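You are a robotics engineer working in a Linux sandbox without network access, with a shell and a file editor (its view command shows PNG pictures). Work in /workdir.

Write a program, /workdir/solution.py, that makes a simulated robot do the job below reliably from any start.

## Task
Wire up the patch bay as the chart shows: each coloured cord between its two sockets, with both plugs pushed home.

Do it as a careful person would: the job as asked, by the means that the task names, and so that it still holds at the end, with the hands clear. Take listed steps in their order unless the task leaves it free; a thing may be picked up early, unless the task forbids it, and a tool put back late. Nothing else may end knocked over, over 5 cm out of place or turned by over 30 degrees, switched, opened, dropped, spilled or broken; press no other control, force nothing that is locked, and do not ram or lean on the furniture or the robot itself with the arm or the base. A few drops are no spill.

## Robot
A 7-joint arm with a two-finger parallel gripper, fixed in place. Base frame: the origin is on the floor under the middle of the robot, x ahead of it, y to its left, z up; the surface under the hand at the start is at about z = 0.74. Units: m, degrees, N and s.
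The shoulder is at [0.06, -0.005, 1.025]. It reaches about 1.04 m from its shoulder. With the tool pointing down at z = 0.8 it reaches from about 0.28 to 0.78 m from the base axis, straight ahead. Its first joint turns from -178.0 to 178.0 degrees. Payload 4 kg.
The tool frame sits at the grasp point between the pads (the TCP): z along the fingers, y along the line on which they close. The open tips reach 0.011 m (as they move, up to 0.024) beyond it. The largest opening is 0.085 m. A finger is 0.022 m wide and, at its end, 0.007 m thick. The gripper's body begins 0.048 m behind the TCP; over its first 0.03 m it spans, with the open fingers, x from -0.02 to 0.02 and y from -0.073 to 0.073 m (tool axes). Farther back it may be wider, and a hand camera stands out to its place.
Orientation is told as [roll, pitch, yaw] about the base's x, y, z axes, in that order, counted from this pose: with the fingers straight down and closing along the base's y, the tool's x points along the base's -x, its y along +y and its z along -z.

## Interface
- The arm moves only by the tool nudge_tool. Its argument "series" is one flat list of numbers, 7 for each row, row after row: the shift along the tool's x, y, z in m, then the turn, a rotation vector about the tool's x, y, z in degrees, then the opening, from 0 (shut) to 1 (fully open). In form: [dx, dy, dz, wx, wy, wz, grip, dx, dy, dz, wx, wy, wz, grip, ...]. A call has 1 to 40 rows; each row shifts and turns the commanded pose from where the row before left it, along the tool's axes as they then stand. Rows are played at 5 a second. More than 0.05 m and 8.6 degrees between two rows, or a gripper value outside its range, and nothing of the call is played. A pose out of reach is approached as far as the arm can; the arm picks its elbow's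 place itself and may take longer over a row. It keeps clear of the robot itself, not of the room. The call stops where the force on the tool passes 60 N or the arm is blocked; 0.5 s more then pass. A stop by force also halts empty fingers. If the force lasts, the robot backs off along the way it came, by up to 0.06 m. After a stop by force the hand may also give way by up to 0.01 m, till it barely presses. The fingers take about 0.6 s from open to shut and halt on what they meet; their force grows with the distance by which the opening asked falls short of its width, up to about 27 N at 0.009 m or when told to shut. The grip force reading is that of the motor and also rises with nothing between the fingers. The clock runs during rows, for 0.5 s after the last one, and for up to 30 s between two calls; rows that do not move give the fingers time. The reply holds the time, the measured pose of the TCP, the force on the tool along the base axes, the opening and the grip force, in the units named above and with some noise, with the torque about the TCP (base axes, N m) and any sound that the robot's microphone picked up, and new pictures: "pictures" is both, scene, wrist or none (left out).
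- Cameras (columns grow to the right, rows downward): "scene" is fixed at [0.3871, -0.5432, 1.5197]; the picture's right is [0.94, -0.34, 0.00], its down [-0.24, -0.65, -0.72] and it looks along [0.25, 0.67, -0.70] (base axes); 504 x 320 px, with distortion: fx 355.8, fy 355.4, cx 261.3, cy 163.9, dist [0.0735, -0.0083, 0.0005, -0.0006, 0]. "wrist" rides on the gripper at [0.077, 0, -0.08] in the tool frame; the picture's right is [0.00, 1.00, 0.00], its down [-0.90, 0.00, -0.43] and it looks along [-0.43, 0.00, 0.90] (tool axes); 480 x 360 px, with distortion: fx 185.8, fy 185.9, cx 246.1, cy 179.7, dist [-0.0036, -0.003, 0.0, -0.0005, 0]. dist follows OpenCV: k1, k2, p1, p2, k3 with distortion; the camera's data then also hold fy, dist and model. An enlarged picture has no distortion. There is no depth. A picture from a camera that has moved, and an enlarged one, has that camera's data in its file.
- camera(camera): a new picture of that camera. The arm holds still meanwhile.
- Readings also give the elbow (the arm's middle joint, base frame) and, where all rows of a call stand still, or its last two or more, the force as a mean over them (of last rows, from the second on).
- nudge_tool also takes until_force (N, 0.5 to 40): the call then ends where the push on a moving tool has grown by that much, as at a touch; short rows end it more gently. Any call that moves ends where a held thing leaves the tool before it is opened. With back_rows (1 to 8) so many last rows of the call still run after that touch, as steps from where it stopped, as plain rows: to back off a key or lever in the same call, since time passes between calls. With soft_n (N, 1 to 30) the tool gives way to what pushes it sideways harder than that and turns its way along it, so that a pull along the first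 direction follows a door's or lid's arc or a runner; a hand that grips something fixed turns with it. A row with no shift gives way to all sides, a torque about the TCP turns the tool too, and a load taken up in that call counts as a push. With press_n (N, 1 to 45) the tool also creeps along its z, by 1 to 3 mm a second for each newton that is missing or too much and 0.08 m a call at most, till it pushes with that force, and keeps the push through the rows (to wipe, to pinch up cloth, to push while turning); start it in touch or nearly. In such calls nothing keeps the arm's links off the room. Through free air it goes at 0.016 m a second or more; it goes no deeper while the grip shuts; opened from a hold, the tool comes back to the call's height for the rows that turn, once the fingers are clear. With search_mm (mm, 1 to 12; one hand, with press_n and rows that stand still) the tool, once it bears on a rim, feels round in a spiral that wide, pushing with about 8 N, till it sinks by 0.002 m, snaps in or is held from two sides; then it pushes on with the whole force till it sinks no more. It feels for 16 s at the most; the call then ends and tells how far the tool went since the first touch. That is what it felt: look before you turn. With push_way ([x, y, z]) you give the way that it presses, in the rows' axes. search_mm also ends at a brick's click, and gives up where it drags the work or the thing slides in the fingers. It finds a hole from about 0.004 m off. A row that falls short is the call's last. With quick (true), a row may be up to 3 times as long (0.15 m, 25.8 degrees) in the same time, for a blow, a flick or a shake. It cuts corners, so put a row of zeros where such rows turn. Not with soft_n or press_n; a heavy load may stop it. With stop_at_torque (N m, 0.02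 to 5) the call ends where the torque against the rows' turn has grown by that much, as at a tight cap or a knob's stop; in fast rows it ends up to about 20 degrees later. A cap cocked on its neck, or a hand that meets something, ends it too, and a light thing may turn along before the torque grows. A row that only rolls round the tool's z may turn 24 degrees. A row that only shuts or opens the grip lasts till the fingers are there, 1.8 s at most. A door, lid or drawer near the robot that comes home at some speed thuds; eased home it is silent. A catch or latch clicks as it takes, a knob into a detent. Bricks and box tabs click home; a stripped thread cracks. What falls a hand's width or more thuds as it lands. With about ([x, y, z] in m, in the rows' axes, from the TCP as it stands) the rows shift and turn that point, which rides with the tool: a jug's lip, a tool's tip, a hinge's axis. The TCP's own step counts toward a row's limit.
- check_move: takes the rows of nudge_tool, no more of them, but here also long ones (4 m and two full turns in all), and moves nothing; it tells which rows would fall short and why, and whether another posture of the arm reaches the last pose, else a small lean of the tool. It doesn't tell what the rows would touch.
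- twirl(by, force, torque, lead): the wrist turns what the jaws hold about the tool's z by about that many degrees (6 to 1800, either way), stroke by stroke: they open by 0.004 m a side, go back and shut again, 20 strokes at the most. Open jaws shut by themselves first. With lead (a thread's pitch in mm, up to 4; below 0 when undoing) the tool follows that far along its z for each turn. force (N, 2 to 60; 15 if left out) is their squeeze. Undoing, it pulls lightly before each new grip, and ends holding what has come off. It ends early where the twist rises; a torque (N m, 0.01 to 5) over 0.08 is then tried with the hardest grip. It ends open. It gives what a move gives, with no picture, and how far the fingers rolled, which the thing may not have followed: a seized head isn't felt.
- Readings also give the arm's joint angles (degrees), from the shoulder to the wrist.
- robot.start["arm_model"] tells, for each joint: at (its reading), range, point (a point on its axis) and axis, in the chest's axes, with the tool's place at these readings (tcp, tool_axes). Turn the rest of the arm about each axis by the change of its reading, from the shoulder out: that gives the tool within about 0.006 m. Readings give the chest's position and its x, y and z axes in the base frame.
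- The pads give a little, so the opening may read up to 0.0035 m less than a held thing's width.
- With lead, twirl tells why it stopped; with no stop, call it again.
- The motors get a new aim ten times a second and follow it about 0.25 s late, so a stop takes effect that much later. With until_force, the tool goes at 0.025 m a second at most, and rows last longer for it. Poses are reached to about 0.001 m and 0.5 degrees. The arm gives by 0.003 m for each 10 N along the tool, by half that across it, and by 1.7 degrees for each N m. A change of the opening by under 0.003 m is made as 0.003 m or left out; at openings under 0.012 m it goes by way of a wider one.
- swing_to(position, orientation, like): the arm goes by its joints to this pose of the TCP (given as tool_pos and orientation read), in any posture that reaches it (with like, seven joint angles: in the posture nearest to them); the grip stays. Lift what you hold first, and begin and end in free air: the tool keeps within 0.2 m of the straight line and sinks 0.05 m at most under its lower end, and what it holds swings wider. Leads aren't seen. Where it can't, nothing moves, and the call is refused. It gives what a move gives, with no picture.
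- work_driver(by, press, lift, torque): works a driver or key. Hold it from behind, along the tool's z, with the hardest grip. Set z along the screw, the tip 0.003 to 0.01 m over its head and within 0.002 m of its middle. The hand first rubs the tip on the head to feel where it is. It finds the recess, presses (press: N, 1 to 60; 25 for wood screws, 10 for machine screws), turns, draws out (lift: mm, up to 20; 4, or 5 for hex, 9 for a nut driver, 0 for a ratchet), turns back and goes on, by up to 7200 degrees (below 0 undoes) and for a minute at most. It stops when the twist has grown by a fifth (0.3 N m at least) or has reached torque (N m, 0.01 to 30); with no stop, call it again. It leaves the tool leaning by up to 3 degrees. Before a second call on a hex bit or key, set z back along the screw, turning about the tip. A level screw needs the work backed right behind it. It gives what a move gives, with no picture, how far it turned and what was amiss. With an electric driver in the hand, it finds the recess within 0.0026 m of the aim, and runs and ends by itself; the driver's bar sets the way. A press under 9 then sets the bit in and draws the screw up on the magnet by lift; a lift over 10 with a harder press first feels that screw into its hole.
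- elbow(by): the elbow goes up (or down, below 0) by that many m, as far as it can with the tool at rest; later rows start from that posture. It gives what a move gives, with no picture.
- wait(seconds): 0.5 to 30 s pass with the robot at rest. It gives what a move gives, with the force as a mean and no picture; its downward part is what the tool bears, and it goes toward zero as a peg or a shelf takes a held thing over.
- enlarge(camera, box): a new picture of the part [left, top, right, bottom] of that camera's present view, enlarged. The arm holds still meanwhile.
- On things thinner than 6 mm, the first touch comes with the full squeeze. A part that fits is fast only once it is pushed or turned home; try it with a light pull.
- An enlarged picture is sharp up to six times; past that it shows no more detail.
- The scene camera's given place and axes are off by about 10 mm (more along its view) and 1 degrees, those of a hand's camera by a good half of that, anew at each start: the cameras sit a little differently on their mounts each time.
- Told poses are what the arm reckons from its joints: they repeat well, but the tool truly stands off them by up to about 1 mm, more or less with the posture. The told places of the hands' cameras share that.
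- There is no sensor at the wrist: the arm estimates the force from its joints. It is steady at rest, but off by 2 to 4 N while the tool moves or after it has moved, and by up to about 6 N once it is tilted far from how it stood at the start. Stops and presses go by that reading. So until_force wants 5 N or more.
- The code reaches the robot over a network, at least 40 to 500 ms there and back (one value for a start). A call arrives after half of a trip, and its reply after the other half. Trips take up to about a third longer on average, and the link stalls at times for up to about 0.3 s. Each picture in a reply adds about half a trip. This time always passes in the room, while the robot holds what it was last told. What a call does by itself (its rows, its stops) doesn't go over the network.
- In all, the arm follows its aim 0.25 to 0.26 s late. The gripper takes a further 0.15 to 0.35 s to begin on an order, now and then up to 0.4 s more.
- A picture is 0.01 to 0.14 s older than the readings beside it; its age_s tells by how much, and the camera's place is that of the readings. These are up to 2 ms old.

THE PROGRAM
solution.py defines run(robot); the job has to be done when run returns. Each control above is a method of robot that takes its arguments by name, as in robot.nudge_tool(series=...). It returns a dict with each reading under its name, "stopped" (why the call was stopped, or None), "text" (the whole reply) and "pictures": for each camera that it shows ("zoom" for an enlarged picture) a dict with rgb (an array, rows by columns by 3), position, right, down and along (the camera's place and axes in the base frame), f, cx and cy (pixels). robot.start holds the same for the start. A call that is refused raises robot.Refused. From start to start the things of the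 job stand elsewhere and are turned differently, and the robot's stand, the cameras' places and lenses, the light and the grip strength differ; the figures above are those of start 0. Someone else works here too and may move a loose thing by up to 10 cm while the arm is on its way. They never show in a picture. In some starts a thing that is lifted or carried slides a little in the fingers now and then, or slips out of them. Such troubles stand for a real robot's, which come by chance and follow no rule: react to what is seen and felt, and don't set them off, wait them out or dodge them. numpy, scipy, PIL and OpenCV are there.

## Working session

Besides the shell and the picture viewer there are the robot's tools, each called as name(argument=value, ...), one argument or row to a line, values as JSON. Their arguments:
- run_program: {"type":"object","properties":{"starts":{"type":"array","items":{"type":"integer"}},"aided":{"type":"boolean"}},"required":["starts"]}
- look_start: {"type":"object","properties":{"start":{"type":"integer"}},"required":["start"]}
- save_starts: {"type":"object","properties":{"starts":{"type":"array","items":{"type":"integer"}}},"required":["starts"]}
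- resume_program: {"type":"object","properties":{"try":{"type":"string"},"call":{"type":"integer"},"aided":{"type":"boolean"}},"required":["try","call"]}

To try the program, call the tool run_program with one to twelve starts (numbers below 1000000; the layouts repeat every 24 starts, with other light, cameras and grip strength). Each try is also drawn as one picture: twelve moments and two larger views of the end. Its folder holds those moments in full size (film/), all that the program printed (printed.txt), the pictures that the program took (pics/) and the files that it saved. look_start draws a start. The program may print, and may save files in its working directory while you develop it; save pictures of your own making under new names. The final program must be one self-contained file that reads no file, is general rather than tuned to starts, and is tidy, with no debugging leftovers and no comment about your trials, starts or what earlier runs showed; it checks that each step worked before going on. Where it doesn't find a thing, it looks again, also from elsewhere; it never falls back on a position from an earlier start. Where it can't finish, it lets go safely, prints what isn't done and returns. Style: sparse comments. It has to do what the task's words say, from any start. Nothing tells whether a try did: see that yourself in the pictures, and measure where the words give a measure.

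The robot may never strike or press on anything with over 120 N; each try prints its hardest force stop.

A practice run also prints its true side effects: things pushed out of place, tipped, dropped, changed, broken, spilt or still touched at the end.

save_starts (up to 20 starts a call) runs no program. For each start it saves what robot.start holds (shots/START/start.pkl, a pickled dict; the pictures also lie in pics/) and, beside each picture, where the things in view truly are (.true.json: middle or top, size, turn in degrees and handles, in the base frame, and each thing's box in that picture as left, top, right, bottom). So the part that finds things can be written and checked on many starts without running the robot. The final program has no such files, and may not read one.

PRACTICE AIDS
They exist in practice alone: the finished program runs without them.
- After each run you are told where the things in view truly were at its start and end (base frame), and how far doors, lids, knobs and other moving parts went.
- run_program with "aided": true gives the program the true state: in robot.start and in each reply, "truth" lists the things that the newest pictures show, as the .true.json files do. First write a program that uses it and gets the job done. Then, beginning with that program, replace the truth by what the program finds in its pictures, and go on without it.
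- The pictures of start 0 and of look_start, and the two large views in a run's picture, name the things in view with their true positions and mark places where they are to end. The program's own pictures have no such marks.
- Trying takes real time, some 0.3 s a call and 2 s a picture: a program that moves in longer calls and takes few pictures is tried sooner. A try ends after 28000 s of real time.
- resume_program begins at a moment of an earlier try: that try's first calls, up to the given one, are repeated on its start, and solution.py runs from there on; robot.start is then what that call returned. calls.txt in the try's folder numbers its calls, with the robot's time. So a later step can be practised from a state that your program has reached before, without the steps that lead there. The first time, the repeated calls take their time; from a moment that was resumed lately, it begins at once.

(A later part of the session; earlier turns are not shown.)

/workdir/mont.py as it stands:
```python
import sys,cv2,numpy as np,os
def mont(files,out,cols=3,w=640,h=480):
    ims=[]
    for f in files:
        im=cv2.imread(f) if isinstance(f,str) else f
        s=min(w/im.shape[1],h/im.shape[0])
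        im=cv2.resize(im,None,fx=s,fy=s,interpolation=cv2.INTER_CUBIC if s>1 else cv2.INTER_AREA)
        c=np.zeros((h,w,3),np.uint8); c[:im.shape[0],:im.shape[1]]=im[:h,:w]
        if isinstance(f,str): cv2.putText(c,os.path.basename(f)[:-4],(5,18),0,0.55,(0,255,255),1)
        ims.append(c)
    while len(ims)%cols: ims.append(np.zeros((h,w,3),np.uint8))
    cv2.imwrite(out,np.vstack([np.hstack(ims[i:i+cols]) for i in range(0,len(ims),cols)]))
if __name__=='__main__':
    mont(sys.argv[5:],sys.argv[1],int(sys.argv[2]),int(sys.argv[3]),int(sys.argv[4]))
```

```bash
cd /workdir; cat src/d_plan.py src/dev.py; cat sheet.py t_snap.py t_seat.py
```

```text
# ---------------------------------------------------------------- grasps and paths

RELEASE, HOVER = 0.021, 0.042
FIRST_END, SECOND_END = 0.195, 0.13
Part = namedtuple('Part', 'along radius opening price')
BY_BARREL = Part(0, BARREL, 0.027, 0)
IN_A_CORNER = Part(0, BARREL, 0.02, 0.5), Part(0.033, SHAFT, 0.015, 0.5), Part(-0.04, 0.003, 0.018, 1)
Grasp = namedtuple('Grasp', 'cost p R opening part held')
Plan = namedtuple('Plan', 'cost grasp way path')


def hand_boxes(opening):
    """The hand's half at positive y, as boxes (low corner, high corner) in the tool frame."""
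    g = opening / 2
    return np.array([[(-PAD_HALF, g, PAD_START), (PAD_HALF, g + 0.007, PAD_END)],
                     [(-PAD_HALF, g, PAD_START), (PAD_HALF, g + 0.014, 0.010)],
                     [(-0.0135, g, -0.024), (0.0135, g + 0.024, -0.011)],
                     [(-0.0195, g - 0.002, -0.048), (0.0195, g + 0.033, -0.022)],
                     [(-0.0195, -0.066, -0.078), (0.0195, 0.066, -0.046)],
                     [(-0.037, -0.038, -0.15), (0.037, 0.038, -0.068)],
                     [(-0.058, -0.015, -0.12), (-0.037, 0.015, -0.08)],
                     [(0.04, -0.017, -0.12), (0.088, 0.017, -0.082)],
                     [(0.088, -0.017, -0.12), (0.102, 0.017, -0.098)],
                     [(0.0, -0.048, -0.17), (0.075, 0.048, -0.138)],
                     [(-0.045, -0.045, -0.36), (0.045, 0.045, -0.15)]])


def box_distance(points, low, high):
    out = np.maximum(low - points, points - high)
    return np.linalg.norm(np.maximum(out, 0), axis=-1) + np.minimum(out.max(-1), 0)


def box_corners(boxes):
    picks = np.array(list(np.ndindex(2, 2, 2)))
    corners = boxes[:, picks, [0, 1, 2]].reshape(-1, 3)
    return np.concatenate([corners, corners * [1, -1, 1]])


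def ball_gaps(p, R, opening, balls):
    boxes = hand_boxes(opening)
    points = (balls[:, :3] - p) @ R
    points[:, 1] = np.abs(points[:, 1])
    return box_distance(points[:, None], boxes[:, 0], boxes[:, 1]).min(1) - balls[:, 3]


def upright(held, closing):
    """The tool's axes that point a held plug straight down, the fingers closing along a bearing."""
    t, y = unit(held.axis * [1, 0, 1]), heading(closing)
    return np.column_stack([-UP, y, np.cross(-UP, y)]) @ np.array([t, EY, np.cross(t, EY)])


def holding(held, centre, R):
    return centre - R @ held.centre, R


def pad_offset(tilt, depth):
    """Where the TCP stands, along and above a plug's axis, for pads that reach `depth` past it."""
    s, c = np.sin(np.radians(tilt)), np.cos(np.radians(tilt))
    above = PAD_END * c + PAD_HALF * abs(s) - depth
    along = np.linspace(-0.05, 0.05, 201)
    x, z = along * c - above * s, along * s + above * c
    covered = along[(np.abs(x) <= PAD_HALF) & (z >= PAD_START) & (z <= PAD_END)]
    return -covered.mean() - 0.0015, above


class Planner:
    """Knows what stands around the bay, and finds grasps and paths that keep clear of it."""

    def __init__(self, hand, bay):
        self.hand, self.arm, self.bay = hand, hand.arm, bay
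        self.seated = {}
        self.chart = None
        self.failed, self.laid_at = [], []

    def lane(self, y, z, back=0.0):
        """A point in front of the bay; z is measured from the table."""
        return self.bay.at(-0.165 - back, y, z - BAY_HEIGHT)

    def plug_in(self, place):
        return Plug(self.bay.socket(place) + TO_COLLAR * UP, -UP)

    def obstacles(self, others=(), without=None):
        x, y = BAY_HALF
        rim = [(side * x, v) for side in (1, -1) for v in np.linspace(-y, y, 33)]
        rim += [(u, side * y) for side in (1, -1) for u in np.linspace(-x, x, 13)]
        plugs = [self.plug_in(place) for place in self.seated if place != without] + list(others)
        return np.concatenate([[[*self.bay.at(u, v), 0.0] for u, v in rim]] + [plug.balls() for plug in plugs])

    def arches(self):
        """Rough places of the cords that rise from seated plugs."""
        tops = [(colour, self.bay.socket(place)) for place, colour in self.seated.items()]
        balls = [[*(top + 0.08 * UP), 0.025] for _, top in tops]
        balls += [[*((a + b) / 2 + 0.11 * UP), 0.05] for k, (one, a) in enumerate(tops) for other, b in tops[:k]
                  if one == other]
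        return np.array(balls).reshape(-1, 4)

    def clearance(self, p, R, opening, balls, floor):
        corners = p + box_corners(hand_boxes(opening)) @ R.T
        gaps = [corners[:, 2].min() - floor + 0.003, ball_gaps(p, R, opening, balls).min(),
                box_distance(self.bay.local(corners), np.r_[-BAY_HALF, -0.1], np.r_[BAY_HALF, 0.0]).min()]
        if self.chart:
            middle, axes = self.chart
            gaps.append(box_distance((corners - middle) @ axes, [-0.2, -0.22, -0.1], [0.2, 0.12, 0.003]).min())
        return min(gaps)

    def behind_chart(self, point):
        across, _, before = (point - self.chart[0]) @ self.chart[1]
        return abs(across) < 0.19 and before < 0.005

    def free_air(self, p):
        return self.lane(np.clip(self.bay.local(p)[1], -0.2, 0.1), 0.33)

    def ways(self, path, enough=1.2):
        found = list(self.arm.ways_from(self.hand.q, path))
        if not any(way.cost < enough for way in found):
            found += self.arm.fresh_ways(path, self.free_air(path[0][0]))
        return sorted(found, key=lambda way: way.cost)

    def reachable(self, path):
        return self.arm.postures([p for p, _ in path], [R for _, R in path])[1].max(1).min() > 3

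    def floor_under(self, plug):
        floors = self.bay.floors(plug.centre)
        return floors[1] if underside(plug.centre, plug.axis) > floors[1] - 0.0045 else floors[0]

    def grasps(self, plug, others, tilts, part=BY_BARREL):
        """Clear grasps of a loose plug; a tilt leans the hand back over the plug's cord."""
        floor, balls = self.floor_under(plug), self.obstacles(others)
        gap = 0.0006 if floor == self.bay.table else 0.0013
        centre, slope = plug.at(part.along), abs(plug.axis[2])
        rolls = (0, 20, -20, 40, -40) if slope > 0.25 or part != BY_BARREL else (0, 12, -12)
        rolls = rolls if slope < 0.75 else range(-150, 181, 30)
        for skew, roll, (tilt, price) in product((0, 10, -10, 20, -20, 30, -30), rolls, tilts.items()):
            axis = turn(UP, skew) @ plug.axis
            above = np.cross(turn(axis, roll) @ unit(np.cross(axis, UP) + 1e-6 * EX), axis)
            s, c = np.sin(np.radians(tilt)), np.cos(np.radians(tilt))
            x, z = axis * c + above * s, axis * s - above * c
            opening = part.opening + 0.0002 * abs(skew)
            R = np.column_stack([x, np.cross(z, x), z])
            pads = box_corners(hand_boxes(opening)[:1]) @ R[2]
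            for depth in np.arange(0.011, 0.55 * part.radius, -0.0005):
                p = centre + np.array(pad_offset(tilt, depth)) @ [axis, above]
                if p[2] + pads.min() >= floor + gap:
                    break
            else:
                continue
            cost = part.price + price + 0.025 * (abs(skew) + abs(roll) * (1 - slope)) + 300 * max(0, 0.0065 - depth)
            for flip in (R, R * [-1, -1, 1]):
                room = min(self.clearance(p + rise * UP, flip, width, balls, floor)
                           for rise, width in ((0, 2 * part.radius), (0, opening), (0.02, opening), (0.04, opening)))
                if room > 0.001 and self.reachable([(p, flip)]):
                    again = sum(norm(p - old.p) < 0.02 and norm(log_rot(old.R.T @ flip)) < 0.25 for old in self.failed)
                    blind = self.hidden(plug, p + 0.035 * UP + flip @ CAMERA_AT)
                    yield Grasp(cost + 0.6 * ramp(room, 0.003, 0.001) + again + 0.5 * blind, p, flip, opening, part,
                                Plug(centre - part.along * axis, axis).in_tool(p, flip))

    def hidden(self, plug, eye):
        return any(self.bay.hides(plug.at(along) - BARREL * UP, eye) for along in (-BARREL_END, BARREL_END))

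    def approach(self, grasp):
        p, R = grasp.p, grasp.R
        return [self.arm.comfortable(np.array([*p[:2], HIGH]), R), (p + 0.07 * UP, R), (p + 0.035 * UP, R)]

    def choose(self, grasps, sequels):
        """The cheapest grasp after which the arm can also follow one of its sequels."""
        best, tried = None, 0
        for grasp in sorted(grasps, key=lambda grasp: grasp.cost):
            if tried > 40 or best and (grasp.cost > best.cost - 0.3 or tried > 10):
                break
            lifted = grasp.p + 0.04 * UP, grasp.R
            paths = sequels(grasp.held, *lifted)
            tried += bool(paths)
            for way in self.ways(self.approach(grasp), -1) if paths else []:
                q, room = self.arm.follow(way.end, [(grasp.p, grasp.R), lifted])
                spent = grasp.cost + way.cost + strain(room)
                cost, path = self.onward(q, paths, best.cost - spent if best else 20) if room > 3 else (0, None)
                if path:
                    best = Plan(spent + cost, grasp, way, path)
        return best

    def onward(self, q, paths, limit=20):
        best = None
        for cost, path in paths:
            if cost >= limit:
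                break
            room = self.arm.follow(q, path)[1]
            if room > 2 and cost + strain(room) < limit:
                limit, best = cost + strain(room), path
        return limit, best

    def shortlist(self, paths):
        return list(islice((item for item in sorted(paths, key=lambda item: item[0]) if self.reachable(item[1])), 10))

    def to_socket(self, place, twin, side, held, p, R):
        """Paths that turn a held plug upright and end with it home in a socket."""
        if held.axis[0] < 0:
            return []
        home, now = self.plug_in(place).centre, held.in_room(p, R)
        balls, arches = self.obstacles(without=place), self.arches()
        pitched = turn(np.cross(now.axis, -UP), angle(now.axis, -UP)) @ R
        start, column = self.bay.local(now.centre), self.bay.local(home)[1]
        in_front = place[0] == 0 and start[0] <= -0.07
        over = home + (0.08 if in_front else 0.17 if len(self.seated) > 1 else 0.11) * UP
        gate = self.bay.at(min(start[0], -0.1), (start[1] + 2 * column) / 3, over[2] - self.bay.centre[2])
        if start[0] > -0.07:
            gate = np.array([*now.centre[:2], over[2]])
        points = [now.centre + (gate - now.centre) * [share, share, np.sqrt(share)] for share in np.arange(1, 7) / 6]
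        points = [self.tethered(point, twin) for point in points + [over]]
        anchor = self.bay.socket(twin) if twin else self.lane(column + side * SECOND_END, 0)
        paths = []
        for closing in range(0, 360, 15):
            end = upright(held, closing + self.bay.yaw)
            room = self.room_over(*holding(held, home, end), balls)
            if room < 0.001:
                continue
            # The cord leaves the hand opposite its lean: best towards its other end, and away from the lane.
            out = unit(flat(end[:, 2]))
            cost = 2 * ramp(angle(out, flat(anchor - home)), 60, 140) + 0.3 * (1 - out @ self.bay.axes[:, 0])
            cost += 4 * np.maximum(-ball_gaps(*holding(held, home, end), RELEASE, arches), 0).sum()
            cost += ramp(room, 0.005, 0.001)
            short = wrap(bearing(end[:, 1]) - bearing(pitched[:, 1]))
            for yaw in (short, short - np.copysign(360, short)):
                if abs(yaw) < 230:
                    path = [holding(held, point, blend(R, end, yaw, min(1, (k + 1) / 6))) for k, point in enumerate(points)]
                    paths.append((cost + abs(yaw) / 200, path + [holding(held, home + rise * UP, end) for rise in (HOVER, 0)]))
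        return self.shortlist(paths)

    def room_over(self, p, R, balls):
        return min(self.clearance(p + rise * UP, R, RELEASE, balls, self.bay.table) for rise in (0, 0.015, 0.03))

    def shoulders(self, place, closings):
        """Clear poses whose fingertips rest on the shoulder of a plug that is home, the most upright first."""
        balls = self.obstacles(without=place)
        for tilt, closing in product(np.radians([90, 80, 70, 60]), closings):
            axis = np.array([np.cos(tilt), 0, np.sin(tilt)])
            held = Plug(PAD_END * UP + (BARREL_END + 0.005 / np.tan(tilt)) * axis, axis)
            pose = holding(held, self.plug_in(place).centre, upright(held, closing))
            if self.room_over(*pose, balls) > 0 and self.reachable([pose]):
                yield pose

    def tethered(self, point, twin):
        """The point, lowered as far as a cord from a seated twin asks for."""
        if twin is None:
            return point
        top = self.plug_in(twin).centre
        return np.array([*point[:2], min(point[2], top[2] + np.sqrt(max(0.245 ** 2 - norm(flat(point - top)) ** 2, 0.06 ** 2)))])

    def laid(self, held, p, R, way):
        """The tool's axes that lay a held plug level along a bearing, the two ways round, and its height."""
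        t, y = held.in_room(p, R).axis, R[:, 1]
        side = unit(flat(y))
        level = np.cross(side, UP) * np.sign(np.cross(side, UP) @ t)
        t_held = unit(held.axis * [1, 0, 1])
        flat_R = np.column_stack([level, side, np.cross(level, side)]) @ np.array([t_held, EY, np.cross(t_held, EY)])
        short = wrap(way - bearing(level))
        lowest = (box_corners(hand_boxes(2 * BARREL)) - held.centre) @ flat_R[2]
        return turn(UP, short) @ flat_R, (short, short - np.copysign(360, short)), max(BARREL, -lowest.min()) + 0.002

    def to_lane(self, place, side, held, p, R):
        """Paths that lift a whole cord and lay it out in front of a socket, its second end to one side."""
        column, now = self.bay.local(self.bay.socket(place))[1], held.in_room(p, R)
        start = self.bay.local(now.centre)
        edge = self.bay.at(min(start[0], -0.15), start[1], 0.29)
        paths = []
        for trail, out, backs, price in ((side, FIRST_END, (0.035, 0), 0), (-side, SECOND_END, (0.01, 0.02), 0.3)):
            y = column - trail * out
            end, yaws, height = self.laid(held, p, R, self.bay.yaw - 90 * trail)
            top = self.lane(y + trail * 0.33, 0.42, backs[0])
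            for yaw in filter(lambda yaw: abs(yaw) < 275, yaws):
                path = [holding(held, now.centre + 0.17 * UP + 0.2 * flat(edge - now.centre), R)]
                path += [holding(held, edge + (top - edge) * k / 5, blend(R, end, yaw, k / 5)) for k in range(6)]
                path = [holding(held, now.centre + 0.05 * UP, R)] + [self.arm.comfortable(*pose) for pose in path]
                path += [holding(held, self.lane(y + trail * rest, z, np.interp(z, (0.05, 0.25), backs[::-1])), end) for rest, z in
                         ((0.27, 0.35), (0.16, 0.25), (0.07, 0.13), (0.02, 0.05), (0, height + 0.01), (0, height))]
                paths.append((price + abs(yaw) / 250, path))
        return self.shortlist(paths)

    def beside(self, twin, wanted, held, p, R):
        """Paths that lay the free plug of a half-wired cord where it is easy to take."""
        y, now = self.bay.local(self.bay.socket(twin))[1], held.in_room(p, R)
        start = self.bay.local(now.centre)
        balls, paths = self.obstacles(), []
        for side, (slant, out, back) in product((-1, 1), ((0, 0.15, 0.01), (15, 0.15, 0.01), (20, 0.19, -0.02))):
            way = side * (90 - slant)
            end, yaws, height = self.laid(held, p, R, way + self.bay.yaw)
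            goal = self.lane(y + side * (out - 0.05 * twin[0]), height, back)
            price = slant / 40 + (side != wanted) + 1.5 * sum(norm(flat(goal - old)) < 0.02 for old in self.laid_at)
            rise = 0.05 if start[0] < -0.09 else 0.17
            first = self.tethered(np.array([*now.centre[:2], max(now.centre[2], self.bay.table + rise)]), twin)
            last = goal - 0.02 * heading(way) + 0.04 * UP
            for yaw in yaws:
                path = [holding(held, first + (last - first) * [k / 5, k / 5, (k / 5) ** 3], blend(R, end, yaw, k / 5))
                        for k in range(6)] + [holding(held, goal + 0.01 * UP, end), holding(held, goal, end)]
                if abs(yaw) < 230 and all(self.clearance(*pose, 0.015, balls, self.bay.table) > 0 for pose in path[1:]):
                    paths.append((price + abs(yaw) / 200 + 2 * norm(goal - first), path))
        return self.shortlist(paths)

    def sideways(self, p, R, way):
        """A pose to one side, fingers first, that draws the hand out of a loop of cord."""
        balls = self.obstacles()
        for reach, tilt in product((0.16, 0.12, 0.08), (30, 15, 0)):
            goal = p + reach * way, turn(np.cross(way, UP), tilt) @ R
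            if self.clearance(*goal, RELEASE, balls, self.bay.table) > 0 and self.arm.follow(self.hand.q, [(p, R), goal])[1] > 0:
                return goal
        return p + 0.04 * way, R

    def stations(self, target, facing):
        """Pairs of poses from which the hand camera sees a target, the plainest first."""
        outward = unit(flat(target - self.arm.shoulder))
        options = []
        for lean, swerve, back in product((0, 18, 34), range(-135, 181, 45), (0.03, 0.09)):
            R = turn(np.cross(outward, UP), lean) @ turn(UP, facing + swerve - 180) @ DOWN
            p = eye_pose(target, 0.36, R, 16)
            p = p + R[:, 2] * min(0, (HIGH - p[2]) / R[2, 2])
            base = unit(flat(R[:, 1]))
            p = p - back * base * (base @ outward)
            poses = sorted([(p + side * 0.1 * base, R) for side in (1, -1)], key=lambda pose: norm(pose[0] - self.hand.p))
            options.append((lean / 25 + abs(swerve) / 150 + 4 * back, poses))
        return self.shortlist(options)

import pickle, time
LOG=open('log.txt','a') if __name__!='offline' else None
def dlog(*a):
    if LOG is None: return
    print(*a,file=LOG,flush=True)
def context(s):
    j=s.__dict__.get('job')
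    if j is not None and hasattr(j,'grey'): return dict(mount=j.hand.mount,bay=(j.bay.centre,j.bay.yaw),grey=j.grey,seated=dict(j.planner.seated),chart=j.planner.chart,hints=dict(j.hints))
class Spy:
    def __init__(s, robot):
        s._r=robot; s.start=robot.start; s.Refused=robot.Refused; s.n=0; s.log=[]; s.t0=time.time(); s.last=robot.start; s.tag=''
    def __getattr__(s, name):
        if name in('job','reply'): raise AttributeError(name)
        fn=getattr(s._r,name)
        def call(**kw):
            t=time.time()
            try: r=fn(**kw)
            except s.Refused as e:
                dlog('   REFUSED',name,e); raise
            s.n+=1
            if 'tool_pos' in r and name not in('camera','enlarge'):
                s.last=r
                extra=[l for l in r['text'].split('\n') if l.split(':')[0] not in ('clock','tool_pos','orientation','wrist_force','moment','gripper_width','finger_force','joint angles','elbow','chest position','chest axes','mean force') and not l.startswith('joints allow')]
                dlog('  #%d %s t=%.0f p=%s o=%s F=%s w=%.4f q=%s real %.0f/%.0f %s'%(s.n,name[:2],r['clock'],np.round(np.array(r['tool_pos'])*1000).astype(int).tolist(),np.round(r['orientation']).astype(int).tolist(),np.round(r['wrist_force']).astype(int).tolist(),r['gripper_width'],np.round(r['joint angles']).astype(int).tolist(),time.time()-t,time.time()-s.t0,' | '.join(extra).replace('the force on the tool changed by as much as was asked; the commanded pose now lies on the row\'s line, as far along as the tool got','TOUCH').replace('; the commanded pose is now the measured one','')[:260]))
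            if r.get('pictures'):
                pickle.dump(dict(n=s.n,tag=s.tag,kw=kw,pictures=r['pictures'],truth=r.get('truth'),ctx=context(s),state={k:v for k,v in s.last.items() if k not in('pictures','truth','arm_model')}),open('c%04d.pkl'%s.n,'wb'))
                dlog('  #%d %s picture %s'%(s.n,name,s.tag))
            s.reply=r
            return r
        return call
def scene_zoom(robot,P,half):
    v=View(robot.start['pictures']['scene']); u=v.project(np.array(P,float)); h=half*v.f[0]/v.depth(np.array(P,float))
    box=[max(0,u[0]-h*1.575),max(0,u[1]-h),min(504,u[0]+h*1.575),min(320,u[1]+h)]
    return robot.enlarge(camera='scene',box=[int(b) for b in box])

def true_plugs(truth,colour,like):
    out=[]
    for t in truth or []:
        if t['name']==colour+' jack plug':
            c=np.array(t['centre']); s,co=np.sin(np.radians(t['tilt'])),np.cos(np.radians(t['tilt']))
            ax=max((a*s*heading(t['yaw']+90)+b*co*UP for a in (1,-1) for b in (1,-1)),key=lambda v:v@like.axis)
            out.append(Plug(c-0.0135*ax,ax))
    return min(out,key=lambda q:norm(q.centre-like.centre)) if out else None
def show(plugs,bay):
    return ' '.join('%.2f%s%d/%d'%(p.score,(bay.local(p.centre)*1000+[0,0,45]).round().astype(int).tolist(),bearing(p.axis),np.degrees(np.arcsin(p.axis[2]))) for p in plugs)
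def compare(plugs,robot,colour):
    out=''
    for p in plugs:
        t=true_plugs(robot.reply.get('truth'),colour,p)
        if t: out+=' err %s %.0f (true slope %.0f)'%(((p.centre-t.centre)*1000).round(1).tolist(),angle(p.axis,t.axis),np.degrees(np.arcsin(t.axis[2])))
    return out
def note(hand,held,colour):
    robot=hand.robot; w=held.in_room(hand.p,hand.R); t=true_plugs(robot.reply.get('truth'),colour,w)
    f='c%04d.pkl'%robot.n; d=pickle.load(open(f,'rb')); d['held']=(held.centre,held.axis); pickle.dump(d,open(f,'wb'))
    if t:
        h=t.in_tool(hand.p,hand.R)
        dlog('  in hand: believed',(held.centre*1000).round(1),round(np.degrees(np.arctan2(held.axis[2],held.axis[0]))),'true',(h.centre*1000).round(1),round(np.degrees(np.arctan2(h.axis[2],h.axis[0]))),'tip err',((w.at(TO_TIP)-t.at(TO_TIP))*1000).round(1),'z',t.at(0.0135)[2].round(3))
def snap(hand,bay,tag):
    hand.robot.tag=tag; scene_zoom(hand.robot,bay.at(-0.06,0.0,0.05),0.2)
def state(j):
    dlog('STATE',j.hand.robot.n,repr(dict(mount=j.hand.mount.round(5).tolist(),bay=(j.bay.centre.round(5).tolist(),round(j.bay.yaw,3)),grey=j.grey.tolist(),seated=j.planner.seated,chart=[np.round(c,4).tolist() for c in j.planner.chart],hints={k:np.round(v,3).tolist() for k,v in j.hints.items()},touched=sorted(j.touched))))
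NCORDS=8

def snap_held(hand,tag):
    hand.robot.tag=tag; hand.zoom(hand.p+0.035*hand.R[:,2],0.05)
import sys,glob,pickle,cv2,re
from mont import mont
def load(run,pat='.',lo=0,hi=99999,cam=None):
    out=[]
    for f in sorted(glob.glob(f'runs/{run}/c[0-9]*.pkl')):
        if not lo<=int(f[-8:-4])<=hi: continue
        d=pickle.load(open(f,'rb'))
        if re.search(pat,d['tag']) and (cam is None or d['kw'].get('camera')==cam): out.append(d)
    return out
def tile(d):
    im=list(d['pictures'].values())[-1]['rgb'][:,:,::-1].copy()
    cv2.putText(im,'%d %s'%(d['n'],d['tag']),(5,16),0,0.5,(0,255,255),1); return im
if __name__=='__main__':
    runs,pat,cols=sys.argv[1].split(','),sys.argv[2],int(sys.argv[3])
    lo,hi=(int(sys.argv[4]),int(sys.argv[5])) if len(sys.argv)>5 else (0,99999)
    cam=sys.argv[6] if len(sys.argv)>6 else None
    ims=[tile(d) for r in runs for d in load(r,pat,lo,hi,cam)]
    w=min(640,1900//cols); h=int(w*max(i.shape[0]/i.shape[1] for i in ims)); mont(ims,'v/a.png',cols,w,h); print(len(ims))
import sys,re
for run in sys.argv[1:]:
    out=[]
    for l in open(f'runs/{run}/log.txt'):
        if l.startswith('=='): name=l.split()[1][:2]+l.split('(')[1][0]
        if l.startswith('PROUD'): out.append('\n    P%s'%l[6:12].replace(' ',''))
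        if l.startswith('pushed'):
            h=float(l.split(']')[0].split()[-1].strip('[')); rest=l.split(']')[1].split()
            out.append('%s:%s%s/%.0f'%(name,rest[0],'' if len(rest)>1 else '!',h))
        if l.startswith('SHOULDER pushed'):
            out[-1]+='{%s%s}'%(l.split(']')[0].split()[-1].strip('['),'s' if 'snap' in l else '')
    print(run[4:],' '.join(out))
import sys,glob,pickle,re
import numpy as np
# per socket: true height of the plug in it over time (mm above 0.792)
for run in sys.argv[1:]:
    hist={}
    for f in sorted(glob.glob(f'runs/{run}/c[0-9]*.pkl')):
        d=pickle.load(open(f,'rb'))
        if not d['truth'] or not d['ctx']: continue
        c,yaw=d['ctx']['bay']; a=np.radians(yaw); A=np.array([[np.cos(a),-np.sin(a)],[np.sin(a),np.cos(a)]])
        for t in d['truth']:
            if not t['name'].endswith('jack plug'): continue
            l=(np.array(t['centre'][:2])-c[:2])@A
            row=int(l[0]>0); col=int(round(3.5-l[1]/0.038))
            if (row,col) in d['ctx']['seated'] and abs(abs(l[0])-0.026)<0.008 and abs((3.5-col)*0.038-l[1])<0.008 and t['centre'][2]<0.83:
                h=hist.setdefault((row,col,t['name'].split()[0]),[]); z=round((t['centre'][2]-0.792)*1000)
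                if not h or abs(h[-1][1]-z)>1: h.append((d['n'],z))
    print(run,len(hist),{k:v for k,v in hist.items() if len(v)>1 or v[0][1]>1})
```

```bash
cd /workdir; python3 t_snap.py $(ls runs | grep ^023); python3 sheet.py 023_start41 "comb|shoulder" 4 580 760
```

```text
start24 re0:0/-0 re1:25/-1 bl0:35/-1{6.6}{-0.5} bl1:25/-1 gr0:0/-1 gr1:0/-1 ye0:25/-1 ye1:25/-2 wh0:35/-0{8.2}{-0.1} wh1:25/-2 or0:25/0 or1:0/-1 pu0:25/-1 pu1:25/-2 pi0:25/1 pi1:0/-1
start28 re0:25/-2 re1:25/-6{7.9}{-0.6} bl0:25/-1 bl1:25/-2 gr0:25/-2 gr1:45!/-13{-0.4s} ye0:25/-1 ye1:0/-2 wh0:25/-1 wh1:25/-2 or0:45!/-7{1.5}{-0.9s} or1:0/-2 pu0:25/-2 pu1:25/-0 pi0:25/-1 pi1:0/-1 
    P(1,4){-0.9}
start33 re0:0/-1 re1:35/-8{-0.7} bl0:0/-1 bl1:25/-1 gr0:25/-4{-0.6} gr1:35/-2{-0.8} ye0:25/-4{-0.6} ye1:25/-1 wh0:45!/-2{2.9s}{-0.4} wh1:25/-2 or0:45!/-3{1.6}{-0.6s} or1:25/-2 pu0:45!/-10{-0.7s} pu1:0/-1 pi0:35/-1{-0.6} pi1:0/-2
start34 re0:25/-2 re1:0/-2 bl0:25/-1 bl1:0/-1 gr0:0/-1 gr1:25/-1 ye0:25/-1 ye1:0/-2 wh0:25/-1 wh1:0/-2 or0:25/-1 or1:0/-2 pu0:25/-2 pu1:25/-2 pi0:35/-1{-1.} pi1:0/-1
start38 re0:25/-0 re1:25/-1 bl0:25/-2 bl1:25/-2 gr0:25/-0 gr1:0/-1 ye0:25/-1 ye1:25/-1 wh0:25/-1 wh1:0/-2 or0:0/-0 or1:25/-1 pu0:25/-2 pu1:0/-0 pi0:25/-2 pi1:25/-1
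start40 re0:25/-1 re1:25/-1 bl0:25/-1 bl1:25/-2 gr0:25/-1 gr1:0/-1 ye0:25/-0 ye1:25/-1 wh0:35/-1{-0.4} wh1:0/-1 or0:45!/-4{2.}{-0.4s} or1:0/-1 pu0:25/-1 pu1:0/-1 pi0:25/0 pi1:25/-1 
    P(1,4){-0.5}
start41 re0:25/-1 re1:25/-2 bl0:25/-2 bl1:0/-1 gr0:25/-2 gr1:0/-2 ye0:25/-1 ye1:25/-1 wh0:25/-1 wh1:25/-1 or0:45!/-7{11.}{2.7s}{7.8}{2.5}{0.6} or1:25/-1 pu0:25/-2 pu1:25/-1 pi0:35/-1{-0.6} pi1:25/-1
start42 re0:25/-2 re1:25/-2 bl0:25/-1 bl1:25/-1 gr0:25/-1 gr1:25/0 ye0:25/-1 ye1:25/-1 wh0:25/-1 wh1:25/-1 or0:35/-0{-0.4} or1:25/0 pu0:25/-1 pu1:25/-1 pi0:25/-1 pi1:25/-2
start43 re0:25/-0 re1:0/-2 bl0:25/-2 bl1:25/-2 gr0:25/-1 gr1:25/-1 ye0:25/-0 ye1:25/-1 wh0:25/-1 wh1:25/-1 or0:25/-1 or1:25/-0 pu0:25/-2 pu1:25/-1 pi0:25/-0 pi1:25/-2
start44 re0:25/-0 re1:25/-1 bl0:35/-1{-0.6} bl1:25/-1 gr0:25/-1 gr1:25/-1 ye0:25/-1 ye1:35/-1{8.4}{-0.5} wh0:25/-0 wh1:25/-0 or0:35/-2{-0.3} or1:25/-1 pu0:25/-1 pu1:25/-1 pi0:35/-1{8.5}{-0.5} pi1:25/-2
start45 re0:25/-2 re1:25/-1 bl0:35/-1{-0.5} bl1:25/-1 gr0:25/-1 gr1:35/-2{-0.8} ye0:25/-2 ye1:25/-1 wh0:35/-3{8.}{-0.8} wh1:45!/-5{8.1}{-0.7s} or0:45/-3{8.5}{-0.9} or1:25/-2 pu0:35/-2{-0.7} pu1:25/-1 pi0:45/-1{7.8}{-0.6} pi1:35/-2{-0.6} 
    P(0,3){11.2}{13.3}{8.7}{10.}{12.9} 
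    P(1,4){-0.6} 
    P(0,3){0.8} 
    P(1,4){-0.7}
start46 re0:0/-1 re1:25/-1 bl0:0/-0 bl1:25/-1 gr0:25/-0 gr1:25/-0 ye0:25/-2 ye1:0/-0 wh0:25/-0 wh1:25/-1 or0:0/0 or1:0/-2 pu0:25/-1 pu1:25/-0 pi0:25/-0 pi1:25/-1
17
```

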